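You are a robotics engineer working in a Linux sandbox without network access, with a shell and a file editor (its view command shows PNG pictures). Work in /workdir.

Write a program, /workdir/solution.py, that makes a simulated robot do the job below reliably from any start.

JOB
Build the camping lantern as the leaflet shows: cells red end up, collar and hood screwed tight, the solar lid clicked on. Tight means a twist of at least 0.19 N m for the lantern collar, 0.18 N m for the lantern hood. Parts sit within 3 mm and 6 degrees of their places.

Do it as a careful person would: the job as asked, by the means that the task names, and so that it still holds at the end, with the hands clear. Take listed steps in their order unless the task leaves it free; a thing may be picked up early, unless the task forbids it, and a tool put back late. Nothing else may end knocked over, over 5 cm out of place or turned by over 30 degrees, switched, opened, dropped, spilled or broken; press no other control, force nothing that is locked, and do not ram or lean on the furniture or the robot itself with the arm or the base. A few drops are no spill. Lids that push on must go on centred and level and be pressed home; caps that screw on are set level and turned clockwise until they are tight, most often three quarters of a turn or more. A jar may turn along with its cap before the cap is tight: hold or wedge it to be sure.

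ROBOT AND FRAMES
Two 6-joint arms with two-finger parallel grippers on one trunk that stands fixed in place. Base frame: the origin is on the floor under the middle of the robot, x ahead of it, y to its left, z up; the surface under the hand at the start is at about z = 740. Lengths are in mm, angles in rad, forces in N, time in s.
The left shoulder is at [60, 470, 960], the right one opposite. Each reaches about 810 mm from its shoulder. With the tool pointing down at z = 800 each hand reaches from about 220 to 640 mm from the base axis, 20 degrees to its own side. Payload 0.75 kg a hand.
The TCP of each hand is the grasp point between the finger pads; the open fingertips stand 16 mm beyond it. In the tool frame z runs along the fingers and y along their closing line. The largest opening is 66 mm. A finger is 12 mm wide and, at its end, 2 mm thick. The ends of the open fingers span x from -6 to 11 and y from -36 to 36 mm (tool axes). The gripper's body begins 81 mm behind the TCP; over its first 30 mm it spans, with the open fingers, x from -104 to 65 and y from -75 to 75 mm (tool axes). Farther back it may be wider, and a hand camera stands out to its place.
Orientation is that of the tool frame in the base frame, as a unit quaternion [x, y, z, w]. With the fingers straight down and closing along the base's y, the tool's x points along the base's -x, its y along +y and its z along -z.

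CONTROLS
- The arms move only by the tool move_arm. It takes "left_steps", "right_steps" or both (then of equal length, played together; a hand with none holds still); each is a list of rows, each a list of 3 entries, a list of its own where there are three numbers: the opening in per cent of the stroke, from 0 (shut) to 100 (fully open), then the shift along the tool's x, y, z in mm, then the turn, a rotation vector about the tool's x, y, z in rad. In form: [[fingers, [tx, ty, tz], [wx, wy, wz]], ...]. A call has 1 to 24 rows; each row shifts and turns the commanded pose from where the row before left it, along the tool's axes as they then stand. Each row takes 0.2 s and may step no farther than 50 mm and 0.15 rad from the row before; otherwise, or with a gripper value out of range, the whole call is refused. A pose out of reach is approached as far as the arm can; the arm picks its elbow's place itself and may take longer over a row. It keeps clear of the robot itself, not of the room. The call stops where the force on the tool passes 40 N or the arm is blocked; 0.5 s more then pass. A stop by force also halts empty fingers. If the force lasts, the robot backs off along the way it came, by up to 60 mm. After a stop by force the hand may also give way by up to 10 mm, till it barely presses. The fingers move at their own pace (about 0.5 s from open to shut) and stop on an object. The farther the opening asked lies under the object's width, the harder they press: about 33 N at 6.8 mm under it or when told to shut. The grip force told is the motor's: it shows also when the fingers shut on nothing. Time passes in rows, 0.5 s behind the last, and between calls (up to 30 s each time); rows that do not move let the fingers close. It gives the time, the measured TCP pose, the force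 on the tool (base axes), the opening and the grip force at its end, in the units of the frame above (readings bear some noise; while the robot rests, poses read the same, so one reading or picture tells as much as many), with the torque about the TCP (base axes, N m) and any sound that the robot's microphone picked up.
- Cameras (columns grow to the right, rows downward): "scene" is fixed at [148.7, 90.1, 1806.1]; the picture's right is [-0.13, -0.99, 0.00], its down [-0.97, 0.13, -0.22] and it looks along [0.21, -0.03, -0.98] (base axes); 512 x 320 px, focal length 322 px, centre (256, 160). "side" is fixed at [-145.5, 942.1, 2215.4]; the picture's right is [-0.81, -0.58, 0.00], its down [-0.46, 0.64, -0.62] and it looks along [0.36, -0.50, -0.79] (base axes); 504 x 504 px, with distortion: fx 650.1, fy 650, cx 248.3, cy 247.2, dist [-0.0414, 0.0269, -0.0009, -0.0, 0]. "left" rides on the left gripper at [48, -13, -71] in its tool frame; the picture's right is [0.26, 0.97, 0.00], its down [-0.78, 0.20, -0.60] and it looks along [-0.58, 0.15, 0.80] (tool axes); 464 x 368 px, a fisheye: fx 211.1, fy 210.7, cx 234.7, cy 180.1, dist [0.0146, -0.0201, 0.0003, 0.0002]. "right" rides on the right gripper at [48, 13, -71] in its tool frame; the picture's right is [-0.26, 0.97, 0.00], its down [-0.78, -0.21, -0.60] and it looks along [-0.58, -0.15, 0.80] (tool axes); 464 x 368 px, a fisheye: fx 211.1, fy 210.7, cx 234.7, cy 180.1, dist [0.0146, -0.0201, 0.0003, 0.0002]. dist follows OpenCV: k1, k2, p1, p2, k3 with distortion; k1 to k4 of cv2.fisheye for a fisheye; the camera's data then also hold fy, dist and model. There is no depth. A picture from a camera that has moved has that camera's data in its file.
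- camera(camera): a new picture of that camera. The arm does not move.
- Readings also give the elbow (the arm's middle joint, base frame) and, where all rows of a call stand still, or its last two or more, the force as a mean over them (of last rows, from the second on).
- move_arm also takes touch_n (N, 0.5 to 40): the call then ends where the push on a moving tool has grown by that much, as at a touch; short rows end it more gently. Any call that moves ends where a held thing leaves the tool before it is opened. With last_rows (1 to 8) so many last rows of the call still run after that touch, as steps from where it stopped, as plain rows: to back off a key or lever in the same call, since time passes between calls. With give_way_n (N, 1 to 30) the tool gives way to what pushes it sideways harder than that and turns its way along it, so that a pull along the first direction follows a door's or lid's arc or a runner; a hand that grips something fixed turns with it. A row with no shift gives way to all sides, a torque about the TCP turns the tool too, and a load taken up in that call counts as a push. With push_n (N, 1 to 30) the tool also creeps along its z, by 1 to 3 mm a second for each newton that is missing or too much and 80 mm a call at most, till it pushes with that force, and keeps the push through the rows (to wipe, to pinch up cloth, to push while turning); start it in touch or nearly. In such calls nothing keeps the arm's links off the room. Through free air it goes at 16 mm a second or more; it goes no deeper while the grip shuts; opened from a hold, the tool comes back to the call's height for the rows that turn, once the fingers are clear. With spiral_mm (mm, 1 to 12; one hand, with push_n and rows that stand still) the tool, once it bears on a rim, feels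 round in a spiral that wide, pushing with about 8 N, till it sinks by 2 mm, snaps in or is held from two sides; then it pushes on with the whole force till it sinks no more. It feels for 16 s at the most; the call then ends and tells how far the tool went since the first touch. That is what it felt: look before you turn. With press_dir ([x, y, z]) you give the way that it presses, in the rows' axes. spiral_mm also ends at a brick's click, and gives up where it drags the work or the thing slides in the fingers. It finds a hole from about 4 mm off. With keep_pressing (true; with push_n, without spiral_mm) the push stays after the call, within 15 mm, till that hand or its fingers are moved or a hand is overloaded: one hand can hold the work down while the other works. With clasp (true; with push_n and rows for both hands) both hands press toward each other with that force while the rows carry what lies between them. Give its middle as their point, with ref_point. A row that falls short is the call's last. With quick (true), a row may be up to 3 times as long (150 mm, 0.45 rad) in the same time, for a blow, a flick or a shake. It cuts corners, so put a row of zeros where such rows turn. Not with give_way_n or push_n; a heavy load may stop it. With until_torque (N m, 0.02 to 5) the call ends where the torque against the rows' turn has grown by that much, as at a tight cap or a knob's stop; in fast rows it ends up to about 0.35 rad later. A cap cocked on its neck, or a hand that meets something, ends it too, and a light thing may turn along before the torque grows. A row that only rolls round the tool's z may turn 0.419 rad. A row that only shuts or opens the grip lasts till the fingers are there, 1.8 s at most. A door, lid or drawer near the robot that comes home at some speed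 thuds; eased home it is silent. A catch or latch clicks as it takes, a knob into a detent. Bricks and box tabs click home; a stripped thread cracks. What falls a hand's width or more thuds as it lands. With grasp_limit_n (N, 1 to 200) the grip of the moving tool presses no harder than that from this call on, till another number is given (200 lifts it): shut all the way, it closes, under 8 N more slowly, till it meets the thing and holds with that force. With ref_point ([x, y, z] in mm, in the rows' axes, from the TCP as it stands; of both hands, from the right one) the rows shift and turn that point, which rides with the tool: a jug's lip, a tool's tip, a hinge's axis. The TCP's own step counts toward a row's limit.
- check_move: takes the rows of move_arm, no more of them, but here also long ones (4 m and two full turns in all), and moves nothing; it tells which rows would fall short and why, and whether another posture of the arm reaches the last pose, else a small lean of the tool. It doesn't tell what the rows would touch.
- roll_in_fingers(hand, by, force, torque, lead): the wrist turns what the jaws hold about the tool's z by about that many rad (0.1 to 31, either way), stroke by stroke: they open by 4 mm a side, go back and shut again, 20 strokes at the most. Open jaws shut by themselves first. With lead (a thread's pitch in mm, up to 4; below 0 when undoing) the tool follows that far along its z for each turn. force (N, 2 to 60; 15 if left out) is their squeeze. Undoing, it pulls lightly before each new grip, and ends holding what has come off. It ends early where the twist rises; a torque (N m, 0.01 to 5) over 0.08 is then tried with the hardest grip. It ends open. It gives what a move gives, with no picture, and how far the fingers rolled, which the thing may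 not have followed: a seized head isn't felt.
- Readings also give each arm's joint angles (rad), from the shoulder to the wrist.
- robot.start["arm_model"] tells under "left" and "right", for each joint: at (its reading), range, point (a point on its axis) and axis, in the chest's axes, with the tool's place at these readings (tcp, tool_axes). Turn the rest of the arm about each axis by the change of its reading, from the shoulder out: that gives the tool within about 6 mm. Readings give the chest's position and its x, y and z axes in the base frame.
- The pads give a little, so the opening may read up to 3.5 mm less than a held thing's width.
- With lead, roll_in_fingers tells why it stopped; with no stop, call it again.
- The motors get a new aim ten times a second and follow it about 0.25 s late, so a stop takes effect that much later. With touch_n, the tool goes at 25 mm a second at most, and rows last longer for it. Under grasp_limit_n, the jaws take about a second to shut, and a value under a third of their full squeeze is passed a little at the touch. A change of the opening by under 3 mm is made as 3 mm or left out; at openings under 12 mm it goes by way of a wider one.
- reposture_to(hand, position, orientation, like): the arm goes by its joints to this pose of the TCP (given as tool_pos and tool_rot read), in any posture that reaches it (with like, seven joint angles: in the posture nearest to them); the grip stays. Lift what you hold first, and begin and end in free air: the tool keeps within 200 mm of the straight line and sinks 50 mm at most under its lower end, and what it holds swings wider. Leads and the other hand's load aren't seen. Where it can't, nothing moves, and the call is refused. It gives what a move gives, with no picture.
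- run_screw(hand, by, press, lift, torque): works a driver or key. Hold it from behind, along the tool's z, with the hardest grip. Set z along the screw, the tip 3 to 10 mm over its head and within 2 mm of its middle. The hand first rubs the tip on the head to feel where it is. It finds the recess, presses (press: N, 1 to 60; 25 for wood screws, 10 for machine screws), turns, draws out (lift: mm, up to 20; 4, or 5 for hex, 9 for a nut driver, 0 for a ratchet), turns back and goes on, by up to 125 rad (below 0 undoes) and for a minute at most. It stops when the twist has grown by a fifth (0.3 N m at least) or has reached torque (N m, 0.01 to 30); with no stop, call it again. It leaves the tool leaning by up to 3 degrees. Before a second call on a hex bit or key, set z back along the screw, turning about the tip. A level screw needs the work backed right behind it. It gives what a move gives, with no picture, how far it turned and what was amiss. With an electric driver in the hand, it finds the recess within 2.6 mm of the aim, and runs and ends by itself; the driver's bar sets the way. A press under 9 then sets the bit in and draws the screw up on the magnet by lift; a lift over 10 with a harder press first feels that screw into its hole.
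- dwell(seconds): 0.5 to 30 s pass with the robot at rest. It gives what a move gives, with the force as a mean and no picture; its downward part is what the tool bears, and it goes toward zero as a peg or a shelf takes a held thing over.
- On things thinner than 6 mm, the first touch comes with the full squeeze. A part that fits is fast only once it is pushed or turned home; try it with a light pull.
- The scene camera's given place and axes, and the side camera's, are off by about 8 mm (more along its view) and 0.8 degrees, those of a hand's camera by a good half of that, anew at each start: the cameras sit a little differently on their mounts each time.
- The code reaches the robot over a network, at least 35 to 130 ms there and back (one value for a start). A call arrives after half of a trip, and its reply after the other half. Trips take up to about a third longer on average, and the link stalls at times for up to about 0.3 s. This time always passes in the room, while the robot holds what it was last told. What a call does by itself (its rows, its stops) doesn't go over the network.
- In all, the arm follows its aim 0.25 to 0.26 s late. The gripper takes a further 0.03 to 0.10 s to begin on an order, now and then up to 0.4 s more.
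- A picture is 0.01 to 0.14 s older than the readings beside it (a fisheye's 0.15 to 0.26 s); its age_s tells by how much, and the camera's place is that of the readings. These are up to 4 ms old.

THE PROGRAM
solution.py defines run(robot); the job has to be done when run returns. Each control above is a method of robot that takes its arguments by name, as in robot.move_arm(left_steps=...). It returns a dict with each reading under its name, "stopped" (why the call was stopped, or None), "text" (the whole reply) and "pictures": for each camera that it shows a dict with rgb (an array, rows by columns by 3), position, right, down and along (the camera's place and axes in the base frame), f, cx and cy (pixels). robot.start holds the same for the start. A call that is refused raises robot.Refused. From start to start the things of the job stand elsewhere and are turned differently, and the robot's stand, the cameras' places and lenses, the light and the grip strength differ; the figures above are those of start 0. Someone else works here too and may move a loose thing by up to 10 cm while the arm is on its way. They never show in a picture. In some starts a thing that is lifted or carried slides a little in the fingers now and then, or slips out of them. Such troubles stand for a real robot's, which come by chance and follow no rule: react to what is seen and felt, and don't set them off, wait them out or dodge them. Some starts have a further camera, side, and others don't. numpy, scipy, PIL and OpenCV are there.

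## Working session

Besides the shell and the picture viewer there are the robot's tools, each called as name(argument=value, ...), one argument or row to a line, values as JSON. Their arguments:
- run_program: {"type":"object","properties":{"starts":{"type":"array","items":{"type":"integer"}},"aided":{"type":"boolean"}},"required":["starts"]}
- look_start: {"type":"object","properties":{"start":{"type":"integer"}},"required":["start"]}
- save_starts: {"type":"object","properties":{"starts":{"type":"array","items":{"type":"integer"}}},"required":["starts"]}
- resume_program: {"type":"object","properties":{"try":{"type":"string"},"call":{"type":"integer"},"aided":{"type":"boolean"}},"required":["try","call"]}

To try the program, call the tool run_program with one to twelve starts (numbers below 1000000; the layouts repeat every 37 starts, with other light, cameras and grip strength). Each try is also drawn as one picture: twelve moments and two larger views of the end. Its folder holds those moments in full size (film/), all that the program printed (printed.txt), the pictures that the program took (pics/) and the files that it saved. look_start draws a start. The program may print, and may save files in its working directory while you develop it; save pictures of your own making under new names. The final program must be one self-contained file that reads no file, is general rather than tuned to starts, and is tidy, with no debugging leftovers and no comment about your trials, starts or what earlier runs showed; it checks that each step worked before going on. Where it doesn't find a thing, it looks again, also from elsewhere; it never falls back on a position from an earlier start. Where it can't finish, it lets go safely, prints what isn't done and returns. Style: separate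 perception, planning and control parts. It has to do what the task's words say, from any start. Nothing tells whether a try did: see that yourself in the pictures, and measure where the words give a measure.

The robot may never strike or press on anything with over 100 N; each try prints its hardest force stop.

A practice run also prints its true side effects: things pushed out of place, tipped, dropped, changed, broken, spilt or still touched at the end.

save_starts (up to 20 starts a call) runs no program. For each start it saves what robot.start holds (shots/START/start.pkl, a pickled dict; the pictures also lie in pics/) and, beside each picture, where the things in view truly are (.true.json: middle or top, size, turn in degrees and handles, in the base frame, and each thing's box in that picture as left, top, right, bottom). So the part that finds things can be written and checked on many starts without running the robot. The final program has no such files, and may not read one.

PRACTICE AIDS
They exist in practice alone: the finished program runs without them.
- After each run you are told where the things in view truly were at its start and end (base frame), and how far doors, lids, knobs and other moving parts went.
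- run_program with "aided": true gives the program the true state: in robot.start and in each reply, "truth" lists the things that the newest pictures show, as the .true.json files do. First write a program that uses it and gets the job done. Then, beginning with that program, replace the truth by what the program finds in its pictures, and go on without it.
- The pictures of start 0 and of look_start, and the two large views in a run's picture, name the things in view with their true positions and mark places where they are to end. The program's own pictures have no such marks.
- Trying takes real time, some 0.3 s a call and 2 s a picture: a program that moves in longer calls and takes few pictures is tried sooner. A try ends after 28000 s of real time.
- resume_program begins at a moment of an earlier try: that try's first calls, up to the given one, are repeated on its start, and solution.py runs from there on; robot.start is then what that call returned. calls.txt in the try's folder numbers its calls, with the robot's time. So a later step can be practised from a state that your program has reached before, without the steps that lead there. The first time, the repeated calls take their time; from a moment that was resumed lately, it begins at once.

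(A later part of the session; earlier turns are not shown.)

```bash
cd /workdir && cat src/e_planning.py
```

```text
from d_scene import *  # build:drop

# ======================================================================================
# Planning
# ======================================================================================

# How high over a part's underside the TCP takes it.
GRIP_HEIGHT = {"foot": 30, "cell": 42, "collar": 34, "tower": 33, "globe": 56, "cone": 27, "hood": 23, "lid": 19.3}
# How high over the table a part's underside is: where it enters the lantern, where it may be let go, and at last.
MOUTH = {"cell": 40, "collar": 40, "tower": 136, "globe": 67, "cone": 136, "hood": 136, "lid": 145}
LODGED = {"cell": 21, "collar": 35, "tower": 68, "globe": 61, "cone": 112, "hood": 130, "lid": 143}
SEAT = {"cell": 4, "collar": 30.3, "tower": 67, "globe": 60.7, "cone": 109, "hood": 127, "lid": 141}
FULL_OPENING = 66.0
STROKE = 5.3
LEANS = np.arange(0, 53, 4) * DEG
CEILING = TABLE + 260


def tool_pose(position, facing, lean=0.0):
    """The tool with its camera facing that way, and its fingers leaning that much ahead of straight down."""
    return Pose(position, rot(UP * facing) @ rot([0, -lean, 0]) @ np.diag([-1.0, 1.0, -1.0]))


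def outward(model, place):
    """The direction from an arm's shoulder to a place."""
    return bearing(place - model.chain.shoulder)


def within_reach(model, pose):
    """The pose, drawn toward the shoulder and with its lean taken back as far as need be."""
    for share in np.linspace(0, 1, 13):
        near = pose.turned(swing(pose.axis, -UP) * share, pose.p)
        near = near.shifted(heading(outward(model, near.p)) * 1.2 * min(model.slack(near) + 6, 0))
        if model.posture(near) is not None:
            break
    return near


def opening_for(thing):
    return min(2 * thing.shape.radius + 16, FULL_OPENING)


def hover_height(*things):
    """How high the TCP is while the fingertips are well over these things."""
    return max(thing.points[:, 2].max() for thing in things) + FINGERTIP + 18


def hand_boxes(opening):
    """Boxes round a finger, the gripper's body and its camera mounts, as corners in the tool's axes, y mirrored."""
    y = opening / 2
    return np.array([((-5, y, 6), (10, y + 6, FINGERTIP)), ((-10, y + 1, -8), (13, y + 12, 6)),
                     ((-21, y + 2, -36), (19, y + 24, -8)), ((-28, y + 5, -75), (29, y + 40, -36)),
                     ((-36, 0, -130), (36, 75, -78)), ((-104, 0, -140), (-30, 38, -76)),
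                     ((30, 0, -120), (66, 32, -60)), ((-40, 0, -230), (40, 45, -130))], float)


class Obstacles:
    """The table, and points on everything that a hand could meet on it. Where there is no mat, a rack may be."""

    RACK = 20.0

    def __init__(self, scene, things):
        low = GRID[~scene.bare & (scene.looks > 2)]
        self.points = np.concatenate([scene.leaflet, low + UP * self.RACK, *(thing.points for thing in things)])

    def clearance(self, tool, opening=FULL_OPENING, held=None):
        """How far the hand, and what it holds, is from the nearest of them. The fingers may go down to the table."""
        local = tool.inv()(self.points[norm(self.points - tool((0, 0, -50))) < 170])
        boxes, mirrored = hand_boxes(opening), np.c_[local[:, 0], np.abs(local[:, 1]), local[:, 2]]
        gaps = norm(mirrored - np.clip(mirrored, boxes[:, :1], boxes[:, 1:]))
        over_table = (boxes[3:] * tool.R[2]).min(1).sum(1).min() + tool.p[2] - TABLE
        return min(gaps.min(initial=40), held.distance(local).min(initial=40) if held else 40, over_table)

    def crossing(self, start, goal, opening, held=None):
        """The lowest level at which the tool can cross from above one pose to above another."""
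        way = start.twist_to(goal)
        level = min(start.p[2], goal.p[2])
        for share in np.linspace(0, 1, int(norm(way[:2]) / 12 + norm(way[3:]) / 0.15) + 2):
            pose = start.nudged(way * share)
            while level < CEILING and self.clearance(pose.at_level(level), opening, held) < 18:
                level += 6
        return level


class Grasp:
    """A way for one arm to take a part."""

    def __init__(self, model, facing, lean):
        self.model, self.facing, self.lean, self.cost = model, facing, lean, 0.0

    def pose(self, thing):
        tilt = abs(np.sin(self.lean))
        if thing.upright:
            pad = 0.0 if thing.kind in ("collar", "hood") else 2.0
            height = GRIP_HEIGHT[thing.kind] - FINGERTIP * (1 - np.cos(self.lean)) + 6 * tilt
            return tool_pose(thing.pose(UP * height), self.facing, self.lean) @ Pose((-pad, 0, 0))
        facing = self.facing + wrap(bearing(thing.pose.axis) - self.facing, np.pi)
        tip = tool_pose(thing.pose(UP * thing.shape.height * 0.6), facing, self.lean)
        return tip.at_level(TABLE + max(thing.shape.radius - 9, 0) + 1 + 6 * tilt) @ Pose((-2.5, 0, -FINGERTIP))

    def rights(self, thing):
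        """Whether the wrist is far enough toward a part's top end to stand it up."""
        along = self.pose(thing).axis @ thing.pose.axis
        return along < -0.6 or along > 0.6 and thing.kind in REVERSIBLE


def grasps(scene, models, thing, leans):
    """The ways to take a part, the best first."""
    obstacles, found = Obstacles(scene, scene.besides(thing)), []
    for model in models:
        if not thing.upright:
            facings, leans = bearing(thing.pose.axis) + np.array([0, np.pi]), np.arange(-38, 47, 7) * DEG
        elif thing.shape.corners:
            facings = bearing(thing.pose.R[:, 1]) + np.arange(0, 360, 60) * DEG
        else:
            facings = outward(model, thing.pose.p) + np.arange(0, 360, 15) * DEG
        for grasp in (Grasp(model, facing, lean) for facing in facings for lean in leans):
            pose = grasp.pose(thing)
            slack = model.slack(pose)
            clearance = obstacles.clearance(pose, opening_for(thing)) if slack > 0 else 0
            if clearance > 0.5:
                grasp.cost = (20 * ramp(clearance, 12, 0) ** 2 + 6 * abs(grasp.lean) + 2 * ramp(slack, 20, 0)
                              + 0.3 * wrap(grasp.facing - outward(model, pose.p)) ** 2 + 15 * (not grasp.rights(thing)))
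                found.append(grasp)
    found.sort(key=lambda grasp: grasp.cost)
    for grasp in found:
        pose = grasp.pose(thing)
        if can_come_down(grasp.model, pose) and obstacles.clearance(pose.at_level(hover_height(thing))) > 2:
            yield grasp


def can_come_down(model, pose):
    """Whether an arm gets to a pose from above, with its wrist well bent."""
    return all(q is not None and q[4] > 0.34 for q in map(model.posture, (pose, pose.shifted(UP * 35))))


def free_room(scene, things, margin=0.0):
    """For each place on the table, how far it is from the things, the leaflet, or a margin beyond the mat's end."""
    room = cv2.distanceTransform(scene.bare.astype(np.uint8), cv2.DIST_L2, 5) * GRID_STEP
    benches = cv2.connectedComponents((room > 20).astype(np.uint8))[1]
    room = (room + margin * (room > 42)) * (benches == np.bincount(benches[benches > 0]).argmax())
    for thing in things:
        room = np.minimum(room, norm((GRID - thing.middle)[..., :2]) - (thing.shape.radius if thing.upright else 35))
    for point in scene.leaflet[scene.leaflet[:, 2] < TABLE + 1]:
        room = np.minimum(room, norm(GRID - point) - 40)
    return room


def spare_reach(model, places, height, lean=0.0):
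    """How much farther than places on the table an arm reaches, with its tool at a height and leaning outward."""
    way, hand = places - model.chain.shoulder - model.errors[6:], norm(model.chain.wrist)
    return model.chain.reach - np.hypot(norm(way[..., :2]) - hand * np.sin(lean),
                                        way[..., 2] + height + hand * np.cos(lean))


def lean_needed(model):
    """For each place on the table, the least lean with which an arm can work there."""
    reached = np.array([spare_reach(model, GRID, 85, lean) > 10 for lean in LEANS])
    return np.where(reached.any(0) & (spare_reach(model, GRID, 85) < 300), LEANS[reached.argmax(0)], np.pi)


def can_build(model, place, kind):
    return spare_reach(model, place, 155 + GRIP_HEIGHT[kind]) > -5


def choose_site(scene, models, foot):
    """Where to build: a roomy place to which most parts can be brought without being set down on the way."""
    room = free_room(scene, scene.besides(foot), 25)
    spares = np.array([spare_reach(model, GRID, 205) for model in models])
    best = spares.max(0)
    cost = (6 * ramp(room, 80, 45) ** 2 + 100 * ramp(room, 45, 25) + 200 * ((best < 8) | (best > 250))
            + 1.5 * ramp(best, 60, 8) + np.abs(GRID[..., 1]) / 400 + norm(GRID - foot.pose.p) / 1000)
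    for thing in scene.things:
        takers = [spare_reach(model, thing.pose.p, GRIP_HEIGHT[thing.kind]) > 0 for model in models]
        cost += 0.9 * ~(spares[takers] > 10).any(0)
    return GRID.reshape(-1, 3)[cost.argmin()]


def relay_costs(scene, thing, giver, takers):
    """How bad each place is for one arm to set a part down, so that one of the takers gets it from straight above."""
    room, way = free_room(scene, scene.besides(thing)) - thing.shape.radius, norm(GRID - thing.pose.p)
    give, take = lean_needed(giver), np.min([lean_needed(model) for model in takers], 0)
    cost = (20 * ramp(room, 40, 10) ** 2 + 100 * ((room < 10) | (give > LEANS[-1])) + 4 * give
            + 8 * (take > 0) + 8 * take + way / 150 + np.abs(GRID[..., 1]) / 300)
    cost += 20 * (take > max(take.flat[way.argmin()] - 10 * DEG, 0))  # no real step toward the takers
    if scene.lantern:
        cost += 10 * ramp(norm(GRID - scene.lantern.pose.p), 130, 90)
    return cost


def relay_places(scene, thing, giver, takers, lean):
    """Such places within reach of a tool that leans so much, the best first."""
    cost, places = relay_costs(scene, thing, giver, takers) + 100 * (lean_needed(giver) > lean + 1.5 * DEG), []
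    while cost.min() < 100 and len(places) < 60:
        places.append(GRID.reshape(-1, 3)[cost.argmin()])
        cost[norm(GRID - places[-1]) < 25] = np.inf
    return places


def choose_grasp(scene, models, builders, thing):
    """How to take a part: from straight above by an arm that can build with it, or else so as to pass it on."""
    options = list(itertools.islice(grasps(scene, builders, thing, [0]), int(thing.upright)))
    if not options or options[0].cost > 8:
        for model in models:
            costs = relay_costs(scene, thing, model, builders)
            leans = LEANS[LEANS >= lean_needed(model).flat[costs.argmin()]]
            for grasp in itertools.islice(itertools.chain(grasps(scene, [model], thing, leans),
                                                          grasps(scene, [model], thing, LEANS)), 1):
                grasp.cost += 8 + costs.min() + 10 * (thing.upright and grasp.lean not in leans)
                options.append(grasp)
    return min(options, key=lambda grasp: grasp.cost, default=None)


def choose_part(scene, models, builders, wanted):
    """Which of the wanted parts to take, or else which part that is in their way, and how. None if there is none."""
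    near = [other for other in scene.things if any(other.distance(thing.points).min() < 30 for thing in wanted)]
    for things in (wanted, near):
        options = [(thing, choose_grasp(scene, models, builders, thing)) for thing in things]
        if any(grasp for _, grasp in options):
            return min(options, key=lambda option: option[1].cost if option[1] else np.inf)
    return None


def resting_poses(scene, models, thing, places):
    """For each place, the poses in which a part stands there; then those in which it lies ready to be stood up."""
    for place in places:
        yield [Pose(place, rot(UP * turn) @ thing.pose.levelled().R) for turn in np.arange(0, 360, 15) * DEG]
    if abs(thing.pose.axis[2]) < 0.2:
        for place, turn in itertools.product(places, np.arange(0, 360, 30) * DEG):
            middle = Pose(place + UP * thing.shape.width / 2, rot(UP * turn) @ thing.pose.R)
            laid = Thing(thing.kind, middle @ Pose(-UP * thing.shape.height / 2))
            if any(grasp.cost < 9 for grasp in itertools.islice(grasps(scene, models, laid, LEANS), 1)):
                yield [laid.pose]


def placings(scene, model, held, now, choices):
    """Poses of the tool that bring the held part to rest, for one list of resting poses after the other."""
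    obstacles = Obstacles(scene, scene.everything)
    for ends in choices:
        found = []
        for pose in (end @ held.pose.inv() for end in ends):
            if model.slack(pose) > 0 and pose.axis[2] < -0.55 and can_come_down(model, pose):
                clearance = obstacles.clearance(pose, opening_for(held), held)
                twist = wrap(bearing(-pose.R[:, 0]) - outward(model, pose.p))
                if clearance > 4:
                    cost = 20 * ramp(clearance, 14, 0) ** 2 + 0.2 * norm(now.twist_to(pose)[3:]) + 0.3 * twist ** 2
                    found.append((cost, pose))
        yield from (pose for _, pose in sorted(found, key=lambda entry: entry[0]))


class Search:
    """Where to feel next for a mouth that lies a little off from where it was seen."""

    OFFSETS = np.stack(np.meshgrid(*[np.arange(-5, 5.01, 0.2)] * 2), -1)

    def __init__(self):
        self.odds = (1 + (norm(self.OFFSETS) / 1.3) ** 2) ** -2.5

    def best(self):
        return self.OFFSETS.reshape(-1, 2)[cv2.GaussianBlur(self.odds, (0, 0), 2.5).argmax()]

    def missed(self, offset):
        self.odds *= 1 - 0.85 * np.exp(-(norm(self.OFFSETS - offset) / 0.9) ** 2)
```

```bash
cd /workdir && cat src/g_job.py
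```

```text
from f_control import *  # build:drop

# ======================================================================================
# The job
# ======================================================================================

# Poses of the left hand, mirrored for the right: x, y, z, facing and lean in degrees.
PARKED = (300, 420, 1020, 0, 0)
OVER_MAT = (330, 100, 920, -90, -10)
SURVEY = ((330, 0, 1000, 0, 15), (330, 200, 1000, 0, 15), (330, 400, 1000, 0, 15), (430, 400, 950, 0, 20),
          (270, 420, 900, -80, 20), (260, 220, 900, -30, 30), (290, 60, 900, 30, 30), (410, 0, 900, 70, -30),
          (260, -30, 900, -40, 0), (420, -80, 900, -50, 30), (430, 160, 900, -170, 20), (420, 200, 900, -180, -20),
          (430, 150, 950, 0, 15))
SEARCH = ((330, 0, 1000, 0, 10), (330, 200, 1000, 0, 0), (330, 400, 1000, 0, 0), (430, 400, 960, 0, 20),
          (430, 220, 960, 0, 20), (430, 60, 960, -15, 20))
ORDER = ("foot", "cell", "cell", "cell", "collar", "tower", "globe", "cone", "hood", "lid")
CAPS = ("collar", "hood")
ATTEMPTS = 8


def standard_pose(arm, entry):
    x, y, z, facing, lean = entry
    sign = 1 if arm.side == "left" else -1
    return tool_pose((x, y * sign, z), facing * sign * DEG, lean * DEG)


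class Builder:
    """Carries out the leaflet's steps. Each raises a Setback where it doesn't work, and can then be begun anew."""

    def __init__(self, robot):
        self.arms = [Arm(robot, side) for side in SIDES]
        self.models = [arm.model for arm in self.arms]
        self.scene = self.site = None
        self.done = 0
        self.twists = []

    # ---- getting about

    def use(self, model):
        """The arm of a model, with the other one out of its way."""
        for arm in self.arms:
            if arm.model is model:
                self.arm = arm
            else:
                self.park(arm)
        return self.arm

    def park(self, arm):
        if norm(arm.pose.p - standard_pose(arm, PARKED).p) > 60:
            self.travel(arm, standard_pose(arm, PARKED))

    def travel(self, arm, goal):
        """Goes up, across and down: a part is carried low, and an empty hand goes over everything, wide open."""
        start, level, opening = arm.pose, TABLE + 150, arm.gap if arm.held else FULL_OPENING
        if self.scene:
            lowest = Obstacles(self.scene, self.scene.everything).crossing(start, goal, opening, arm.held)
            level = lowest if arm.held or norm((goal.p - start.p)[:2]) < 60 else max(lowest, level)
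        if level > start.p[2] + 2:
            arm.rise(level, 25)
        arm.opening = 0 if arm.held else FULL_OPENING
        corner = [goal.at_level(level)] if level > goal.p[2] + 2 else []
        arm.move(*(within_reach(arm.model, pose) for pose in (*corner, goal)))

    def look(self, arm):
        view = arm.look()
        self.scene.update(view)
        return view

    # ---- finding things

    def survey(self):
        """Looks the table over with both hands, and calibrates them on what they see."""
        views = []
        for model in self.models:
            arm = self.use(model)
            arm.move(standard_pose(arm, OVER_MAT))
            fingers = []
            for opening in (26, 40, 53, FULL_OPENING):
                arm.grip(opening)
                fingers.append(arm.look())
            if not fit_mount(model, fingers):
                raise Setback("the fingers don't show clearly")
            for entry in SURVEY:
                arm.move(standard_pose(arm, entry), stride=30)
                views.append(arm.look())
        things = calibrate(self.models, [seen for view in views for seen in standing_parts(view, MARKS, UNCALIBRATED)])
        if things is None:
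            raise Setback("too few parts are in sight")
        self.scene = Scene(views, things)
        for kind in filter(self.scene.missing, MARKS):
            self.scene.discover(views, kind)
        note("things", *[f"{t.kind}{t.pose.p.round()}" for t in self.scene.things])  # build:note

    def look_round(self):
        """Views from above, the nearest first. A hand that holds a part does all the looking."""
        arms = [self.arm] if self.arm.held else sorted(self.arms, key=lambda arm: arm is not self.arm)
        for arm in arms:
            poses = [standard_pose(arm, entry) for entry in SEARCH]
            while poses:
                poses.sort(key=lambda pose: -norm(pose.p - arm.pose.p))
                self.travel(self.use(arm.model), poses.pop())
                yield self.look(arm)

    def find(self, kind):
        """The loose parts of a kind. Looks round first if one has just gone from its place, or none is known."""
        scene, views = self.scene, []
        if scene.lost or not scene.loose(kind):
            wanted = scene.lost | {kind}
            for view in self.look_round():
                views.append(view)
                wanted |= scene.lost
                for missing in filter(scene.missing, wanted):
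                    scene.discover(views, missing)
                if not any(map(scene.missing, wanted)):
                    break
            note("FOUND", wanted, len(views), *[f"{t.kind}{t.pose.p.round()}" for t in scene.things])  # build:note
            scene.lost.clear()
        if not scene.loose(kind):
            raise Setback(f"no {kind} is in sight")
        return scene.loose(kind)

    def locate_lantern(self, view):
        lantern = self.scene.lantern
        if not (lantern.locate(view) or lantern.seek(view)):
            found = any(lantern.seek(view) for view in self.look_round())
            raise Setback("the lantern has been moved" if found else "the lantern isn't in sight")

    # ---- taking and setting down

    def close_on(self, arm, thing, pose):
        """Goes down round a part from above it, and grips it."""
        arm.opening = opening_for(thing)
        arm.settle(pose.at_level(thing.shoulder + FINGERTIP + 8), 1.2)
        if arm.lower(pose, 7) > 5:
            raise Setback(f"the fingers met something beside the {thing.kind}")
        arm.settle(pose)
        arm.grip(0)
        note("gap", thing.kind, arm.gap, arm.pose.inv()(pose.p))  # build:note
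        if not arm.grips(thing):
            raise Setback(f"the fingers missed the {thing.kind}")
        held = thing.within(arm.pose.inv())
        if held.kind in REVERSIBLE and held.pose.axis[2] > 0:
            held = held.end_for_end()
        arm.held = Thing(thing.kind, held.pose.shifted(-held.middle * (0, 1, 0)))

    def take(self, thing, grasp):
        arm = self.use(grasp.model)
        note("TAKE", thing.kind, arm.side, thing.pose.p, thing.pose.axis, grasp.facing / DEG, grasp.lean / DEG, grasp.cost)  # build:note
        self.travel(arm, grasp.pose(thing).at_level(hover_height(thing)))
        if not self.scene.locate(self.look(arm), thing):
            raise Setback(f"the {thing.kind} isn't where it was")
        self.close_on(arm, thing, grasp.pose(thing))
        self.scene.remove(thing)
        arm.rise(arm.pose.p[2] + 22)
        self.check_held(arm, arm.look())
        return arm

    def check_held(self, arm, view):
        """Makes sure that the part is still held, and notes where it has slid to."""
        if not arm.grips(arm.held):
            raise Setback(f"the {arm.held.kind} slipped out")
        locate_held(view)

    def let_go(self, arm, *beside):
        """Opens the fingers a little and goes straight up. Gives the part where it was left."""
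        thing = arm.held.within(arm.pose)
        arm.release(min(thing.shape.width + 10, FULL_OPENING))
        arm.rise(hover_height(thing, *beside))
        return thing

    def set_down(self, arm, places):
        """Stands the held part on the first of the places that the hand gets to, or else lays it there."""
        held = arm.held
        choices = resting_poses(self.scene, self.models, held.within(arm.pose), places)
        pose = next(placings(self.scene, arm.model, held, arm.pose, choices), None)
        if pose is None:
            raise Setback(f"there is no place for the {held.kind}")
        end = pose @ held.pose
        note("SET", held.kind, end.p, end.axis, pose.axis)  # build:note
        self.travel(arm, pose.shifted(UP * 15))
        self.check_held(arm, self.look(arm))
        slid = pose @ held.pose
        pose = Pose(end.p, rot(swing(slid.axis, end.axis)) @ slid.R) @ held.pose.inv()
        arm.lower(pose.shifted(-UP * 2), 3)
        note("rest", arm.pose.p - pose.p, arm.force)  # build:note
        thing = self.let_go(arm)
        self.scene.add(Thing(held.kind, Pose(thing.pose.at_level(end.p[2]).p, end.R)))

    def pass_on(self, arm, takers):
        self.set_down(arm, relay_places(self.scene, arm.held.within(arm.pose), arm.model, takers, arm.slant))

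    def fetch(self, kind):
        """Gets a part into a hand that reaches the site, from straight above, by way of the table if need be."""
        site = self.scene.lantern.pose.p if self.scene.lantern else self.site
        builders = [model for model in self.models if can_build(model, site, kind)]
        if not builders:
            raise Setback("the lantern is out of reach")
        for _ in range(6):
            if not self.arm.held:
                choice = choose_part(self.scene, self.models, builders, self.find(kind))
                if choice is None:
                    self.scene.forget(self.scene.loose(kind)[0])
                    raise Setback(f"no hand gets at the {kind}")
                self.take(*choice)
            arm = self.arm
            if arm.held.kind == kind and arm.model in builders and arm.slant < 3.5 * DEG:
                return arm
            self.pass_on(arm, builders)
        raise Setback(f"the {kind} doesn't come within reach")

    def place_foot(self):
        if not self.arm.held:
            self.site = choose_site(self.scene, self.models, self.find("foot")[0])
        arm = self.fetch("foot")
        self.set_down(arm, [self.site])
        foot = self.scene.loose("foot")[0]
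        if not self.scene.locate(self.look(arm), foot):
            raise Setback("the foot doesn't stand where it was set")
        self.scene.remove(foot)
        self.scene.lantern, self.done = Lantern(foot.pose), 1

    # ---- putting parts on the lantern

    def insert(self, arm, at, facing):
        """Lowers the held part onto its place on the lantern, feeling for the way. Gives the tool's pose there."""
        lantern, held = self.scene.lantern, arm.held

        def pose_at(offset, height):
            upright = (tool_pose((0, 0, 0), facing) @ held.pose).levelled()
            return Pose(lantern.pose(at) + (*offset, height), upright.R) @ held.pose.inv()

        def underside():
            return arm.pose(held.pose.p) - lantern.pose(at)

        aside = heading(facing)[:2] * (45 if held.shape.radius > 20 else 25 if held.kind == "tower" else 0)
        self.travel(arm, pose_at(aside, lantern.height + 20))
        view = self.look(arm)
        self.check_held(arm, view)
        self.locate_lantern(view)
        arm.settle(pose_at((0, 0), lantern.height + 18), 1.5)
        search, level, goal = Search(), MOUTH[held.kind], LODGED[held.kind]
        if arm.lower(pose_at((0, 0), level + 3)) > 2.5:
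            self.check_held(arm, arm.look())
        for peck in range(20):
            offset = search.best()
            arm.settle(pose_at(offset, level + 2.5), 0.6)
            if arm.lower(pose_at(offset, level - 5), 2.5) < 2.5 or arm.force[2] < 4:
                arm.lower(pose_at(offset, goal - 3), 4)
            if not arm.grips(held) or underside()[2] > goal + 2.8 and peck % 3 == 0:
                self.check_held(arm, arm.look())
            *stop, level = underside()
            note("PECK", held.kind, offset, underside(), arm.force)  # build:note
            if level < goal + 2.8:
                return pose_at(offset, level)
            search.missed(stop)
        raise Setback(f"the {held.kind} doesn't go on")

    def put(self, kind):
        """Puts a part on the lantern. A cap also gets its first turns, and the lid a first push."""
        lantern, arm = self.scene.lantern, self.fetch(kind)
        at, facing = np.zeros(3), outward(arm.model, lantern.pose.p)
        if kind == "cell":
            at = CELL_HOLES[len(lantern.parts) - 1]
            facing += wrap(bearing(lantern.pose.R @ at) - facing, np.pi)
        else:
            facing += STROKE / 2 if kind in CAPS else 100 * DEG * (1 if arm.side == "left" else -1)
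        arm.clicked, self.twists = False, []
        pose = self.insert(arm, at, facing)
        if kind in CAPS:
            arm.screw(pose, self.twists)
        if kind == "lid":
            arm.press(pose, 18)
        turn = (lantern.pose.inv() @ arm.pose @ arm.held.pose).levelled().R
        lantern.parts.append(Thing(kind, Pose(at + UP * SEAT[kind], turn)))
        self.let_go(arm, *lantern.things)

    def inspect(self, arm, facing):
        """Looks at the newest part from above. Gives its height, and the tool's pose for gripping it."""
        lantern, grasp = self.scene.lantern, Grasp(arm.model, facing, 0)
        kind, doubt = lantern.parts[-1].kind, lantern.parts[-1].shape.depth_doubt
        for extra in (0, 30):
            self.travel(arm, grasp.pose(lantern.things[-1]).at_level(hover_height(*lantern.things) + extra))
            view = self.look(arm)
            self.locate_lantern(view)
            height = lantern.measure_top(view)
            if height > SEAT[kind] - doubt:
                return height, grasp.pose(lantern.things[-1])
        self.scene.lost.add(lantern.parts.pop().kind)
        raise Setback(f"the {kind} isn't on the lantern")

    def take_back(self, arm, pose, reason):
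        """Lifts the newest part off again, to begin anew with it."""
        lantern = self.scene.lantern
        self.close_on(arm, lantern.things[-1], pose)
        lantern.parts.pop()
        raise Setback(f"the {arm.held.kind} {reason}")

    def tighten(self, arm, kind):
        """Screws the newest part down stroke by stroke, with a fresh look and grip for each."""
        lantern, tight = self.scene.lantern, False
        for _ in range(9):
            height, pose = self.inspect(arm, outward(arm.model, lantern.pose.p) + STROKE / 2 * (not tight))
            if tight and height > SEAT[kind] + 4:
                raise Setback(f"the {kind} binds before it is down")
            if tight:
                return
            self.close_on(arm, lantern.things[-1], pose)
            tight = arm.screw(pose, self.twists)
            lantern.pose = Pose(self.let_go(arm).pose.at_level(TABLE).p, lantern.pose.R)
        raise Setback(f"the {kind} doesn't get tight")

    def press_lid(self, arm, pose):
        """Pushes the lid home with the tips of the shut fingers."""
        lid = self.scene.lantern.things[-1]
        pose = pose.at_level(lid.shoulder + FINGERTIP)
        arm.grip(0)
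        arm.settle(pose.shifted(UP * 6))
        arm.lower(pose.shifted(-UP * 4), 3)
        arm.press(pose, 30)
        arm.rise(hover_height(lid))

    def secure(self, kind):
        """Sees to it that the newest part is down in its place, and tight or clicked on where it has to be."""
        arm = self.arm
        if kind in CAPS:
            self.tighten(arm, kind)
        else:
            height, pose = self.inspect(arm, bearing(-arm.pose.R[:, 0]))
            if height > LODGED[kind] + SHAPES[kind].depth_doubt:
                self.take_back(arm, pose, "isn't down")
            if kind == "lid" and not arm.clicked:
                self.press_lid(arm, pose)
            if kind == "lid" and not arm.clicked:
                raise Setback("the lid doesn't click")
        top = self.scene.lantern.parts[-1]
        top.pose = top.pose.at_level(SEAT[kind])
        self.done += 1

    # ---- the whole job, and its setbacks

    def step(self):
        if not self.scene:
            self.survey()
        elif not self.scene.lantern:
            self.place_foot()
        elif len(self.scene.lantern.parts) > self.done:
            self.secure(ORDER[self.done])
        else:
            self.put(ORDER[self.done])

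    def recover(self):
        """Gets the working hand clear, keeping hold of a loose part."""
        arm = self.arm
        if arm.held and not (arm.grips(arm.held) and self.scene.missing(arm.held.kind)):
            self.scene.lost.add(arm.held.kind)
            arm.held = None
        if not arm.held:
            arm.release(min(arm.gap + 8, FULL_OPENING))
        arm.rise(min(arm.pose.p[2] + 30, max(arm.pose.p[2], TABLE + 200)))

    def build(self):
        """Goes through the steps. Gives the setback that ended the job early, if any."""
        setbacks = []
        while self.done < len(ORDER):
            try:
                self.step()
            except Setback as setback:
                note("SETBACK", setback)  # build:note
                setbacks.append(self.done)
                with suppress(Setback):
                    self.recover()
                if setbacks.count(self.done) >= ATTEMPTS:
                    return setback
        return None

    def withdraw(self):
        """Sets down what is still held, and takes the hands away."""
        arm = self.arm
        if arm.held:
            with suppress(Setback):
                self.pass_on(arm, [arm.model])
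        with suppress(Setback):
            self.park(arm)


def run(robot):
    builder = Builder(robot)
    setback = builder.build()
    builder.withdraw()
    if setback:
        print(f"Stopped, as {setback}. Not done: {', '.join(ORDER[builder.done:])}.")
    else:
        print("The lantern is built: collar and hood felt tight, and the lid clicked.")
```

```bash
cd /workdir && cat src/d_scene.py
```

```text
from c_vision import *  # build:drop

# ======================================================================================
# Perception: finding the parts, and calibrating the arms on them
# ======================================================================================

GRID_STEP = 4.0
GRID = np.stack(np.meshgrid(np.arange(180, 820, GRID_STEP), np.arange(-680, 680, GRID_STEP), TABLE,
                            indexing="ij"), -1)[:, :, 0]
SIGHT = 560.0
# What gives a standing part away: a colour, at a height, between two radii.
MARKS = {"foot": ("green", 35, 20, 27), "cell": ("red", 45, 0, 7), "collar": ("yellow", 30, 0, 28),
         "tower": ("white", 40, 3, 9), "globe": ("rim", 60, 24, 27), "cone": ("white", 18, 4, 26),
         "hood": ("green", 14, 0, 28), "lid": ("yellow", 8, 19, 26)}
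# The same for a part on its side: a colour, at a distance from its lower end.
LYING_MARKS = {"cell": ("red", 44), "tower": ("pale", 20), "globe": ("pale", 30)}
# How far a guess may be off, in shift and in turn.
UNCALIBRATED = (20, 20, 15, 0.02, 0.02, 0.5)
LEVEL = (20, 20, 15, 0.002, 0.002, 0.5)
ON_TABLE = (8, 8, 0.3, 0.002, 0.002, 0.5)
CLOSE_BY = (8, 8, 0.8, 0.002, 0.002, 0.5)
IN_HAND = (1.5, 0.5, 1.5, 0.01, 0.03, 0.1)


def ring(radius, count=36):
    return heading(np.linspace(0, 2 * np.pi, count, endpoint=False)) * radius


def marked_places(view, colour, height, inner, outer):
    """The places on the table over which a picture shows a ring or disc of a colour."""
    image = tint(view.rgb, colour)
    if colour == "rim":
        image = ramp(cv2.morphologyEx(cv2.blur(image, (2, 2)), cv2.MORPH_TOPHAT, np.ones((7, 7))), 0.2, 0.7)
    places, pixels = (cv2.resize(grid, None, fx=2, fy=2) for grid in (GRID, view.project(GRID + UP * height)))
    steps = np.arange(-20, 21) * GRID_STEP / 2
    radii = np.hypot(*np.meshgrid(steps, steps))
    mark, surround = (radii >= inner) & (radii <= outer), (radii > outer + 2) & (radii < outer + 10)
    score = cv2.filter2D(view.sample(pixels, image * view.free), -1, mark / mark.sum() - surround / surround.sum())
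    peaks = (score == cv2.dilate(score, np.ones((15, 15)))) & (score > 0.25)
    places = places[peaks][np.argsort(-score[peaks])]
    return places[norm(places - view.pose.p) < SIGHT][:10]


class Sighting:
    """A part as one picture shows it near a guess, and how sure that is."""

    def __init__(self, view, guess, spread, others=(), reaches=(8, 8, 5, 3, 2), turns=3):
        shape, bare = guess.shape, [Thing(guess.kind, Pose())]
        turns = np.arange(turns) / turns * shape.period if shape.period else [0]
        fit = max((Fit([view], bare, guess.pose @ Pose(R=rot(UP * turn)), spread, reaches, others) for turn in turns),
                  key=lambda fit: fit.matched)
        thing = Thing(guess.kind, fit.pose)
        self.view, self.kind, self.fit, self.seen = view, guess.kind, fit, view.pose.inv() @ fit.pose
        support = fit.support
        if self.kind == "cell" and view.share(thing.pose.p + ring(16), "mat", [thing]) < 0.5:
            support = min(support * 1.6, 0.9)  # its grey end doesn't stand out from the rack
        self.score = support * view.likeness(thing, others) * (view.shows(thing.points, others).mean() > 0.5)

    @property
    def thing(self):
        return Thing(self.kind, self.view.pose @ self.seen)

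    @property
    def place(self):
        """Where the part stands, if it stands on the table; or its middle, if it lies."""
        thing = self.thing
        way = thing.middle - self.view.pose.p
        return thing.pose.p + way * (TABLE - thing.pose.p[2]) / way[2] if thing.upright else thing.middle

    @property
    def sharpness(self):
        """Scales a miss by what the picture can tell: much across the line of sight, and little along it."""
        way = self.thing.middle - self.view.pose.p
        across, along = 0.15 + 0.0015 * norm(way), 4e-4 * norm(way) ** 2 / np.sqrt(SHAPES[self.kind].radius)
        return rot(swing(-UP, unit(way))).T / np.array([[across], [across], [along]])


def apart(sightings):
    """Of sightings that claim the same spot, the best."""
    kept = []
    for sighting in sorted(sightings, key=lambda sighting: -sighting.score):
        if not any(sighting.thing.overlaps(other.thing) for other in kept):
            kept.append(sighting)
    return kept


def on_mat(view, thing):
    """Whether mat shows round a thing, as it doesn't round the leaflet's drawings."""
    return view.share(thing.middle * (1, 1, 0) + UP * TABLE + ring(thing.shape.radius + 24), "mat", [thing]) > 0.3


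def standing_parts(view, kinds, spread, others=()):
    """Sightings of the upright parts of these kinds in a picture."""
    found = []
    for kind in kinds:
        for place in marked_places(view, *MARKS[kind]):
            guess = Thing(kind, Pose(place))
            if on_mat(view, guess) and (kind == "foot" or view.likeness(guess) > 0.25):
                sighting = Sighting(view, guess, spread, others)
                if sighting.score > 0.5 and norm(sighting.thing.pose.p - place) < 0.14 * norm(place - view.pose.p):
                    found.append(sighting)
    return apart(found)


def lying_parts(view, kind, others):
    """Sightings of parts of a kind that lie on their side."""
    (colour, along), radius = LYING_MARKS[kind], SHAPES[kind].radius
    found = []
    for place in marked_places(view, colour, radius, 0, radius):
        guesses = [Thing(kind, Pose(place + UP * radius - way * along, rot(swing(UP, way)))) for way in ring(1, 48)]
        guess = max(guesses, key=view.likeness)
        if view.likeness(guess) > 0.5 and on_mat(view, guess):
            found.append(Sighting(view, guess, ON_TABLE, others))
    return apart([sighting for sighting in found if sighting.score > 0.62])


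def clusters(sightings, gate):
    """Sorts sightings of standing parts into groups that are of one part each."""
    places = np.array([sighting.place for sighting in sightings]).reshape(-1, 3)
    kinds = np.array([sighting.kind for sighting in sightings])
    near = (norm(places[:, None] - places) < gate) & (kinds[:, None] == kinds)
    groups = []
    while near.any():
        members = near[near.sum(1).argmax()].copy()
        groups.append(list(itertools.compress(sightings, members)))
        near[members], near[:, members] = False, False
    return groups


def adjust(models, groups, slack):
    """Sets the arms' errors so that each part is seen in one place on the table. Gives the parts."""
    middles = np.array([np.median([sighting.thing.middle for sighting in group], 0) for group in groups])
    rises = np.array([Thing(group[0].kind, Pose()).middle for group in groups])
    spread = np.r_[np.tile(ArmModel.SPREAD, len(models)),
                   np.ravel([(1e3, 1e3, 3 if group[0].kind == "cell" else 0.3) for group in groups])]
    first = 9 * len(models)
    for _ in range(6):
        rows, misses = [], []
        for index, group in enumerate(groups):
            for sighting in group:
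                view, middle, scale = sighting.view, sighting.thing.middle, sighting.sharpness
                row, at = np.zeros((3, len(spread))), 9 * models.index(view.model)
                row[:, at:at + 9] = np.c_[np.c_[scale, np.cross(middle - view.tool.p, scale)] @ view.jacobian, scale]
                row[:, first + 3 * index:first + 3 * index + 3] = -scale
                rows.append(row)
                misses.append(scale @ (middle - middles[index]))
        misses, rows = np.array(misses), np.concatenate(rows)
        weights = np.repeat(1 / (1 + (norm(misses) / slack) ** 2), 3)
        off = np.r_[np.ravel([model.errors for model in models]), np.ravel((middles - rises - TABLE) * UP)]
        step = -np.linalg.solve(rows.T @ (rows * weights[:, None]) + np.diag(spread ** -2.0),
                                rows.T @ (weights * misses.ravel()) + off / spread ** 2)
        for model, change in zip(models, step[:first].reshape(-1, 9)):
            model.errors = model.errors + change
        middles += step[first:].reshape(-1, 3)
        for view in {sighting.view for group in groups for sighting in group}:
            view.place()
    return [Thing(group[0].kind, Pose(place, max(group, key=lambda sighting: sighting.score).thing.pose.levelled().R))
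            for group, place in zip(groups, middles - rises)]


def calibrate(models, sightings):
    """Finds the arms' errors from sightings of standing parts. Gives the parts, or None if too few were seen."""
    for gate, slack in ((50, 20), (25, 6), (12, 3), (6, 2)):
        if gate < 10:
            again = (Sighting(sighting.view, Thing(sighting.kind, sighting.thing.pose.levelled()), LEVEL,
                              reaches=(3, 2), turns=1) for sighting in sightings)
            sightings = [sighting for sighting in again if sighting.score > 0.55]
        groups = [group for group in clusters(sightings, gate)
                  if len(group) > 1 + (gate > 10) and (gate < 20 or group[0].kind != "cell")]
        if any(sum(sighting.view.model is model for group in groups for sighting in group) < 12 for model in models):
            return None
        things = adjust(models, groups, slack)
    return [thing for k, thing in enumerate(things) if not any(thing.overlaps(other) for other in things[:k])]


class Scene:
    """What is believed to be on the table: loose parts, the lantern so far, the leaflet and the bare mat."""

    LEAFLET = np.array([(0.45 * up, across, 0.89 * up) for up in range(0, 301, 15) for across in range(-210, 211, 15)])

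    def __init__(self, views, things):
        self.things, self.lantern, self.lost = [], None, set()
        self.looks, self.mat, self.white = np.zeros((3, *GRID.shape[:2]), np.float32)
        self.covered = np.zeros(GRID.shape[:2], bool)
        for thing in things:
            self.add(thing)
        for view in views:
            view.place()
            self.chart(view)
        self.leaflet = self._leaflet()(self.LEAFLET)
        self.things = list(filter(self.off_leaflet, self.things))

    @property
    def everything(self):
        return self.things + (self.lantern.things if self.lantern else [])

    def chart(self, view):
        """Counts, for each place on the table, how often it was in sight, and showed mat or paper."""
        near = norm(GRID - view.pose.p) < SIGHT
        shown = view.shows(GRID[near], self.everything)
        rgb = view.sample(view.project(GRID))[near]
        self.looks[near] += shown
        self.mat[near] += shown * (tint(rgb, "mat") > 0.6)
        self.white[near] += shown * tint(rgb, "white")

    def _leaflet(self):
        """The middle of the leaflet's lower edge: a line with mat before it and paper behind."""
        paper = (self.white - self.mat) / (self.looks + 0.5)
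        steps = np.arange(-66, 67) * GRID_STEP
        x, y = np.meshgrid(steps, steps, indexing="ij")
        best = []
        for turn in np.arange(-30, 31, 2) * DEG:
            back, side = x * np.cos(turn) + y * np.sin(turn), np.abs(y * np.cos(turn) - x * np.sin(turn))
            edge = (np.abs(back) < 12) * np.where(side < 210, np.sign(back), -0.5 * (side < 250))
            score = cv2.filter2D(paper, -1, edge, borderType=cv2.BORDER_CONSTANT) * (GRID[..., 0] > 450)
            best.append((score.max(), turn, score.argmax()))
        _, turn, index = max(best)
        return Pose(GRID.reshape(-1, 3)[index], rot(UP * turn))

    def off_leaflet(self, thing):
        return norm(self.leaflet - thing.middle).min() > 18

    @property
    def bare(self):
        """Where there is mat, or a part has stood."""
        return cv2.medianBlur(((self.mat > 0.25 * self.looks) | self.covered).astype(np.uint8), 3) > 0

    def add(self, thing):
        self.things.append(thing)
        self.covered |= thing.distance(GRID + UP * (thing.shoulder - TABLE - 5)) < 7

    def update(self, view):
        """Forgets the parts that a picture shows gone."""
        for thing in list(self.things):
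            others = self.besides(thing)
            if norm(thing.middle - view.pose.p) < SIGHT and view.shows(thing.points, others).mean() > 0.7:
                if view.share(thing.points, "mat", others) > 0.6 and view.likeness(thing, others) < 0.3:
                    self.forget(thing)
        self.chart(view)

    def forget(self, thing):
        note("FORGET", thing.kind, thing.pose.p)  # build:note
        self.things = [other for other in self.things if other is not thing]
        self.lost.add(thing.kind)

    def remove(self, thing):
        """Takes a part off the list, and with it any stale entry for the same part."""
        gone = [thing] if thing.kind == "cell" else self.loose(thing.kind)
        self.things = [other for other in self.things if other not in gone]

    def loose(self, kind):
        return [thing for thing in self.things if thing.kind == kind]

    def besides(self, thing):
        return [other for other in self.everything if other is not thing]

    def locate(self, view, thing):
        """Corrects a part's pose from a close picture. Tells whether it is there."""
        sighting = Sighting(view, thing, CLOSE_BY, self.besides(thing), reaches=(14, 8, 4, 2))
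        note("locate", thing.kind, sighting.score, sighting.fit.support, sighting.thing.pose.p - thing.pose.p)  # build:note
        if sighting.score > 0.5 or sighting.fit.support > 0.85:
            thing.pose = sighting.thing.pose
        else:
            self.forget(thing)
        return thing in self.things

    def discover(self, views, kind):
        """Takes in the parts of a kind that at least two of the pictures show anew."""
        known, found = self.everything, []
        for view in views:
            found += standing_parts(view, [kind], ON_TABLE, known)
            if kind in LYING_MARKS:
                found += lying_parts(view, kind, known)
        for group in clusters(found, 5):
            thing = max(group, key=lambda sighting: sighting.fit.matched).thing
            if len(group) > 1 and self.missing(kind) and self.off_leaflet(thing):
                if not any(thing.overlaps(other) for other in self.everything):
                    self.add(thing)

    def missing(self, kind):
        return sum(thing.kind == kind for thing in self.everything) < (3 if kind == "cell" else 1)


def locate_held(view):
    """Corrects the pose of the part in the hand, which may have slid down in the fingers."""
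    held, view.held = view.held, None
    down = -view.tool.R[2]
    fits = [Fit([view], [Thing(held.kind, Pose())], held.pose.shifted(down * slide), IN_HAND, (10, 5, 3, 2),
                in_hand=True) for slide in (0, 6, 12, 18)]
    fit = max(fits, key=lambda fit: fit.support + 0.1 * (fit is fits[0]))
    note("inhand", fit.support, fit.expected, held.pose.twist_to(fit.pose) * [1, 1, 1, 57, 57, 57], fit.pose.p)  # build:note
    if fit.support > 0.4:
        held.pose = fit.pose
    view.held = held


class Lantern:
    """The foot, and the parts that are on it, given in its frame."""

    def __init__(self, pose):
        self.pose, self.parts = pose, [Thing("foot", Pose())]

    @property
    def things(self):
        return [part.within(self.pose) for part in self.parts]

    @property
    def height(self):
        return max(part.pose.p[2] + part.shape.height for part in self.parts)

    def locate(self, view, place=None):
        """Corrects the pose from a picture. Tells whether the lantern is where it was, or near the place."""
        start = Pose(self.pose.p if place is None else place, self.pose.R).at_level(TABLE).levelled()
        fit = max((Fit([view], self.parts, start @ Pose(R=rot(UP * turn)), CLOSE_BY, (12, 8, 4, 2))
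                   for turn in (0, -0.6, 0.6)), key=lambda fit: fit.matched)
        note("lantern", fit.support, fit.expected, self.pose.twist_to(fit.pose), fit.pose.p)  # build:note
        if fit.support > 0.35:
            self.pose = fit.pose
        return fit.support > 0.35

    def seek(self, view):
        """Finds the lantern anywhere in a picture, by its uppermost wide part."""
        part = [part for part in self.parts if part.shape.radius > 20][-1]
        colour, height, inner, outer = MARKS[part.kind]
        places = marked_places(view, colour, part.pose.p[2] + height, inner, outer)
        return any(self.locate(view, place) for place in places)

    def measure_top(self, view):
        """Corrects the pose of the newest part from a picture. Gives the height of its underside, or nan."""
        *below, top = self.things
        sighting = Sighting(view, top, (1, 1, 5, 0.005, 0.005, 0.5), below)
        note("TOP", top.kind, sighting.fit.support, sighting.fit.expected, self.pose.inv()(sighting.thing.pose.p), sighting.thing.pose.p[2] - TABLE)  # build:note
        if sighting.fit.support + 0.2 * view.likeness(sighting.thing, below) < 0.38:
            return np.nan
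        self.parts[-1].pose = (self.pose.inv() @ sighting.thing.pose).levelled()
        return self.parts[-1].pose.p[2]
```

```bash
cd /workdir && cat src/f_control.py
```

```text
from e_planning import *  # build:drop


# ======================================================================================
# Control
# ======================================================================================

class Setback(Exception):
    """A step didn't work; it may be tried again."""


class Arm:
    """Brings a soft arm to true poses, by closing a loop over its readings.

    Each joint sags under its load and trails its aim by some play, so the aim is set ahead by both.
    """

    PLAY = np.array([5.0, 13.0, 5.0, 1.5, 0.5, 5.0]) * 1e-3
    STIFFNESS = np.array([43.0, 265.0, 227.0, 10.4, 37.0, 10.4])
    DROOP = np.array([0, 5.5e-5, 0, 0, 0, 0])  # per mm of the tool's lever about each joint
    TIGHT = 0.3  # well over what the job asks, since the reading is rough

    def __init__(self, robot, side):
        self.robot, self.side = robot, side
        self.model = ArmModel(robot.start, side)
        self.chain = self.model.chain
        # At the start the hand is told to point straight down, and hangs a little under its aim.
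        told = self.chain.tool.nudged(np.r_[9 * UP, swing(self.chain.tool.axis, -UP)])
        self.aim = self.chain.inverse(told, self.chain.at)
        self.bias = np.zeros(6)
        self.opening = FULL_OPENING
        self.held, self.clicked = None, False
        self.read(robot.start)

    def read(self, reply):
        """Takes in a reply. The joint angles come in coarse steps, and are refined with the tool's pose."""
        reading = {key[len(self.side) + 1:]: value for key, value in reply.items() if key.startswith(self.side)}
        q = np.array(reading["joint angles"])[JOINTS]
        tool, J = self.chain.jacobian(q)
        weights = 1 / np.array([0.1] * 3 + [6e-4] * 3)
        off = tool.twist_to(Pose(reading["tool_pos"], Rotation.from_quat(reading["tool_rot"]).as_matrix()))
        J = J * weights[:, None]
        self.q = q + np.linalg.solve(J.T @ J + np.eye(6) / 5e-4 ** 2, J.T @ (off * weights))
        self.force, self.moment = np.array(reading["ft_force"]), np.array(reading["moment"])
        self.gap = reading["finger_gap"]
        self.listen(reply)

    def listen(self, reply):
        self.clicked |= any(sound in str(reply.get("heard")) for sound in ("snap", "click"))
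        if reply.get("heard") or reply.get("stopped"): note("SOUND", reply.get("heard"), reply.get("stopped"))  # build:note

    @property
    def pose(self):
        return self.model.forward(self.q)

    @property
    def slant(self):
        """The angle between the fingers and the axis of the part that they hold."""
        return norm(swing(self.held.pose.axis, -UP))

    def grips(self, thing):
        """Whether the fingers are shut on something as wide as the thing."""
        return self.opening == 0 and -5.5 < self.gap - thing.shape.width < 3.5

    def sag(self, q):
        return self.bias + self.DROOP * self.chain.jacobian(q)[1][2]

    def send(self, aims, openings=None):
        """Plays joint aims, each in as few rows as it takes."""
        rows = []
        for aim, self.opening in zip(aims, openings or [self.opening] * len(aims)):
            way = self.chain.forward(self.aim).twist_to(self.chain.forward(aim))
            count = int(max(norm(way[:3]) / 45, norm(way[3:]) / 0.14)) + 1
            poses = [self.chain.forward(q) for q in np.linspace(self.aim, aim, count + 1)]
            for step in (a.inv() @ b for a, b in zip(poses, poses[1:])):
                rows.append([100 * self.opening / FULL_OPENING, step.p.tolist(), rotvec(step.R).tolist()])
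            self.aim = np.array(aim)
        for first in range(0, len(rows), 24):
            try:
                reply = self.robot.move_arm(**{f"{self.side}_steps": rows[first:first + 24]})
            except self.robot.Refused as refusal:
                raise Setback(f"a move was refused ({refusal})") from refusal
            self.read(reply)
            if reply["stopped"] or "out of reach" in reply["text"]:
                self.aim = self.q.copy()
                raise Setback(f"the {self.side} arm was stopped ({reply['stopped'] or 'out of reach'})")

    def follow(self, path):
        """Runs along joint angles, and learns the sag from where that ends, unless the tool rests on something."""
        aims, before, lead = [], self.q, np.clip(self.aim - self.q - self.sag(self.q), -self.PLAY, self.PLAY)
        for q in path:
            share = ramp(np.abs(q - before), 0, 1.5e-3)
            lead = share * np.sign(q - before) * self.PLAY + (1 - share) * lead / 2
            aims.append(q + self.sag(q) + lead)
            before = q
        self.send(aims)
        note("  go", self.side[0], len(path), self.pose.p, rot(-UP * outward(self.model, self.pose.p)) @ (self.pose.p - self.model.forward(path[-1]).p), ((self.q - path[-1]) * 1000).round(), self.force, self.gap, (self.bias * 1000).round())  # build:note
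        if self.force[2] < 3:
            self.bias += 0.3 * np.clip(path[-1] - self.q, -0.01, 0.01)

    def posture(self, pose):
        q = self.model.posture(pose)
        if q is None:
            raise Setback(f"the {self.side} arm doesn't reach {pose.p.round()}")
        return q

    def line(self, first, pose, stride):
        """Joint angles along a straight line from a posture to a pose."""
        last, start = self.posture(pose), self.model.forward(first).p
        poses = [self.model.forward(q) for q in np.linspace(first, last, 7)]
        turn = 6 * max(norm(a.twist_to(b)[3:]) for a, b in zip(poses, poses[1:]))
        count = int(max(norm(pose.p - start) / stride, turn / 0.12, np.abs(last - first).max() / 0.15)) + 1
        path = []
        for share in np.arange(1, count + 1) / count:
            q = first + (last - first) * share
            straight = self.model.inverse(Pose(start + (pose.p - start) * share, self.model.forward(q).R), q)
            path.append(straight if straight is not None and self.chain.allows(straight) else q)
        return path

    def move(self, *poses, stride=25.0):
        path = [self.q]
        for pose in poses:
            path += self.line(path[-1], pose, stride)
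        self.follow(path[1:])

    def rise(self, level, stride=8.0):
        self.move(within_reach(self.model, self.pose.at_level(level)), stride=stride)

    def settle(self, pose, tolerance=0.7):
        """Edges toward a pose till the tool is that near it."""
        for _ in range(8):
            if norm((pose.p - self.pose.p) * (1, 1, 0.6)) < tolerance:
                break
            self.move(pose)

    def lower(self, pose, stride=5.0):
        """Goes down to a pose step by step, till it is there or rests on something. Tells how far above it stays."""
        count = int(abs(self.pose.p[2] - pose.p[2]) / stride) + 1
        for level in np.linspace(self.pose.p[2], pose.p[2], count + 1)[1:]:
            self.move(pose.at_level(level))
            if self.pose.p[2] - level > (1.5 if self.force[2] > 4 else 9):
                break
        return self.pose.p[2] - pose.p[2]

    def bear(self, poses, force):
        """Runs through poses at the level where the tool rests, pressing straight down with about that force."""
        aims, q = [], self.q
        for pose in poses:
            q = self.model.inverse(pose.at_level(self.pose.p[2]), q)
            if q is None:
                raise Setback(f"the {self.side} arm doesn't reach {pose.p.round()}")
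            torque = -force * self.chain.jacobian(q)[1][2] / 1000
            aims.append(q + self.sag(q) + torque / self.STIFFNESS + np.clip(torque / 0.5, -1, 1) * self.PLAY)
        self.send(aims)
        note("  bear", force, self.pose.p, rot(-UP * outward(self.model, self.pose.p)) @ (self.pose.p - pose.p), ((self.q - q) * 1000).round(), "roll %.2f" % self.q[5], self.force, self.moment, self.gap)  # build:note

    def relax(self):
        self.bear([self.pose], 0)

    def press(self, pose, most):
        """Presses ever harder on what the tool rests on, till that clicks."""
        level = self.pose.p[2]
        for force in np.arange(6, most + 1, 3):
            if self.clicked or self.pose.p[2] < level - 5 or norm((self.pose.p - pose.p)[:2]) > 6:
                break
            self.bear([pose], force)
        self.relax()

    def screw(self, pose, twists):
        """Turns the held cap clockwise for one stroke. Tells whether it got tight.

        Pressing on the cap keeps the lantern from turning along. The twists felt on this cap are added to the
        list; the first of them are those of the free thread and the wrist's own friction.
        """
        axis, turned, snug = pose(self.held.pose.p), 0.0, 0
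        while turned < STROKE and snug < 24 and norm(self.pose.p - pose.p) < 8 and self.grips(self.held):
            rising = len(twists) > 3 and np.mean(twists[-2:]) - np.median(twists[:10]) > 0.05
            snug = snug + 1 if rising else 0
            angles = np.minimum(turned + np.array([0.08] if rising else [0.13, 0.26, 0.39]), STROKE)
            self.bear([pose.turned(-UP * angle, axis) for angle in angles], min(10 + 1.5 * snug, 19))
            turned = angles[-1]
            twists.append(self.moment[2])
            if max(np.mean(twists[-2:]), twists[-1] - 0.06) - np.median(twists[:10]) > self.TIGHT:
                return True
        return False

    def grip(self, opening):
        self.send([self.aim] * 4, [opening] * 4)

    def release(self, opening):
        """Stops pushing, and eases the fingers open."""
        self.relax()
        self.send([self.aim] * 12, np.repeat(np.clip(self.gap + np.array([-3, 1, 4, 99]), 0, opening), 3).tolist())
        self.held = None

    def look(self):
        self.read(self.robot.dwell(seconds=0.5))
        reply = self.robot.camera(camera=self.side)
        self.listen(reply)
        return View(reply["pictures"][self.side], self.model, self.q, self.gap, self.held)
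```

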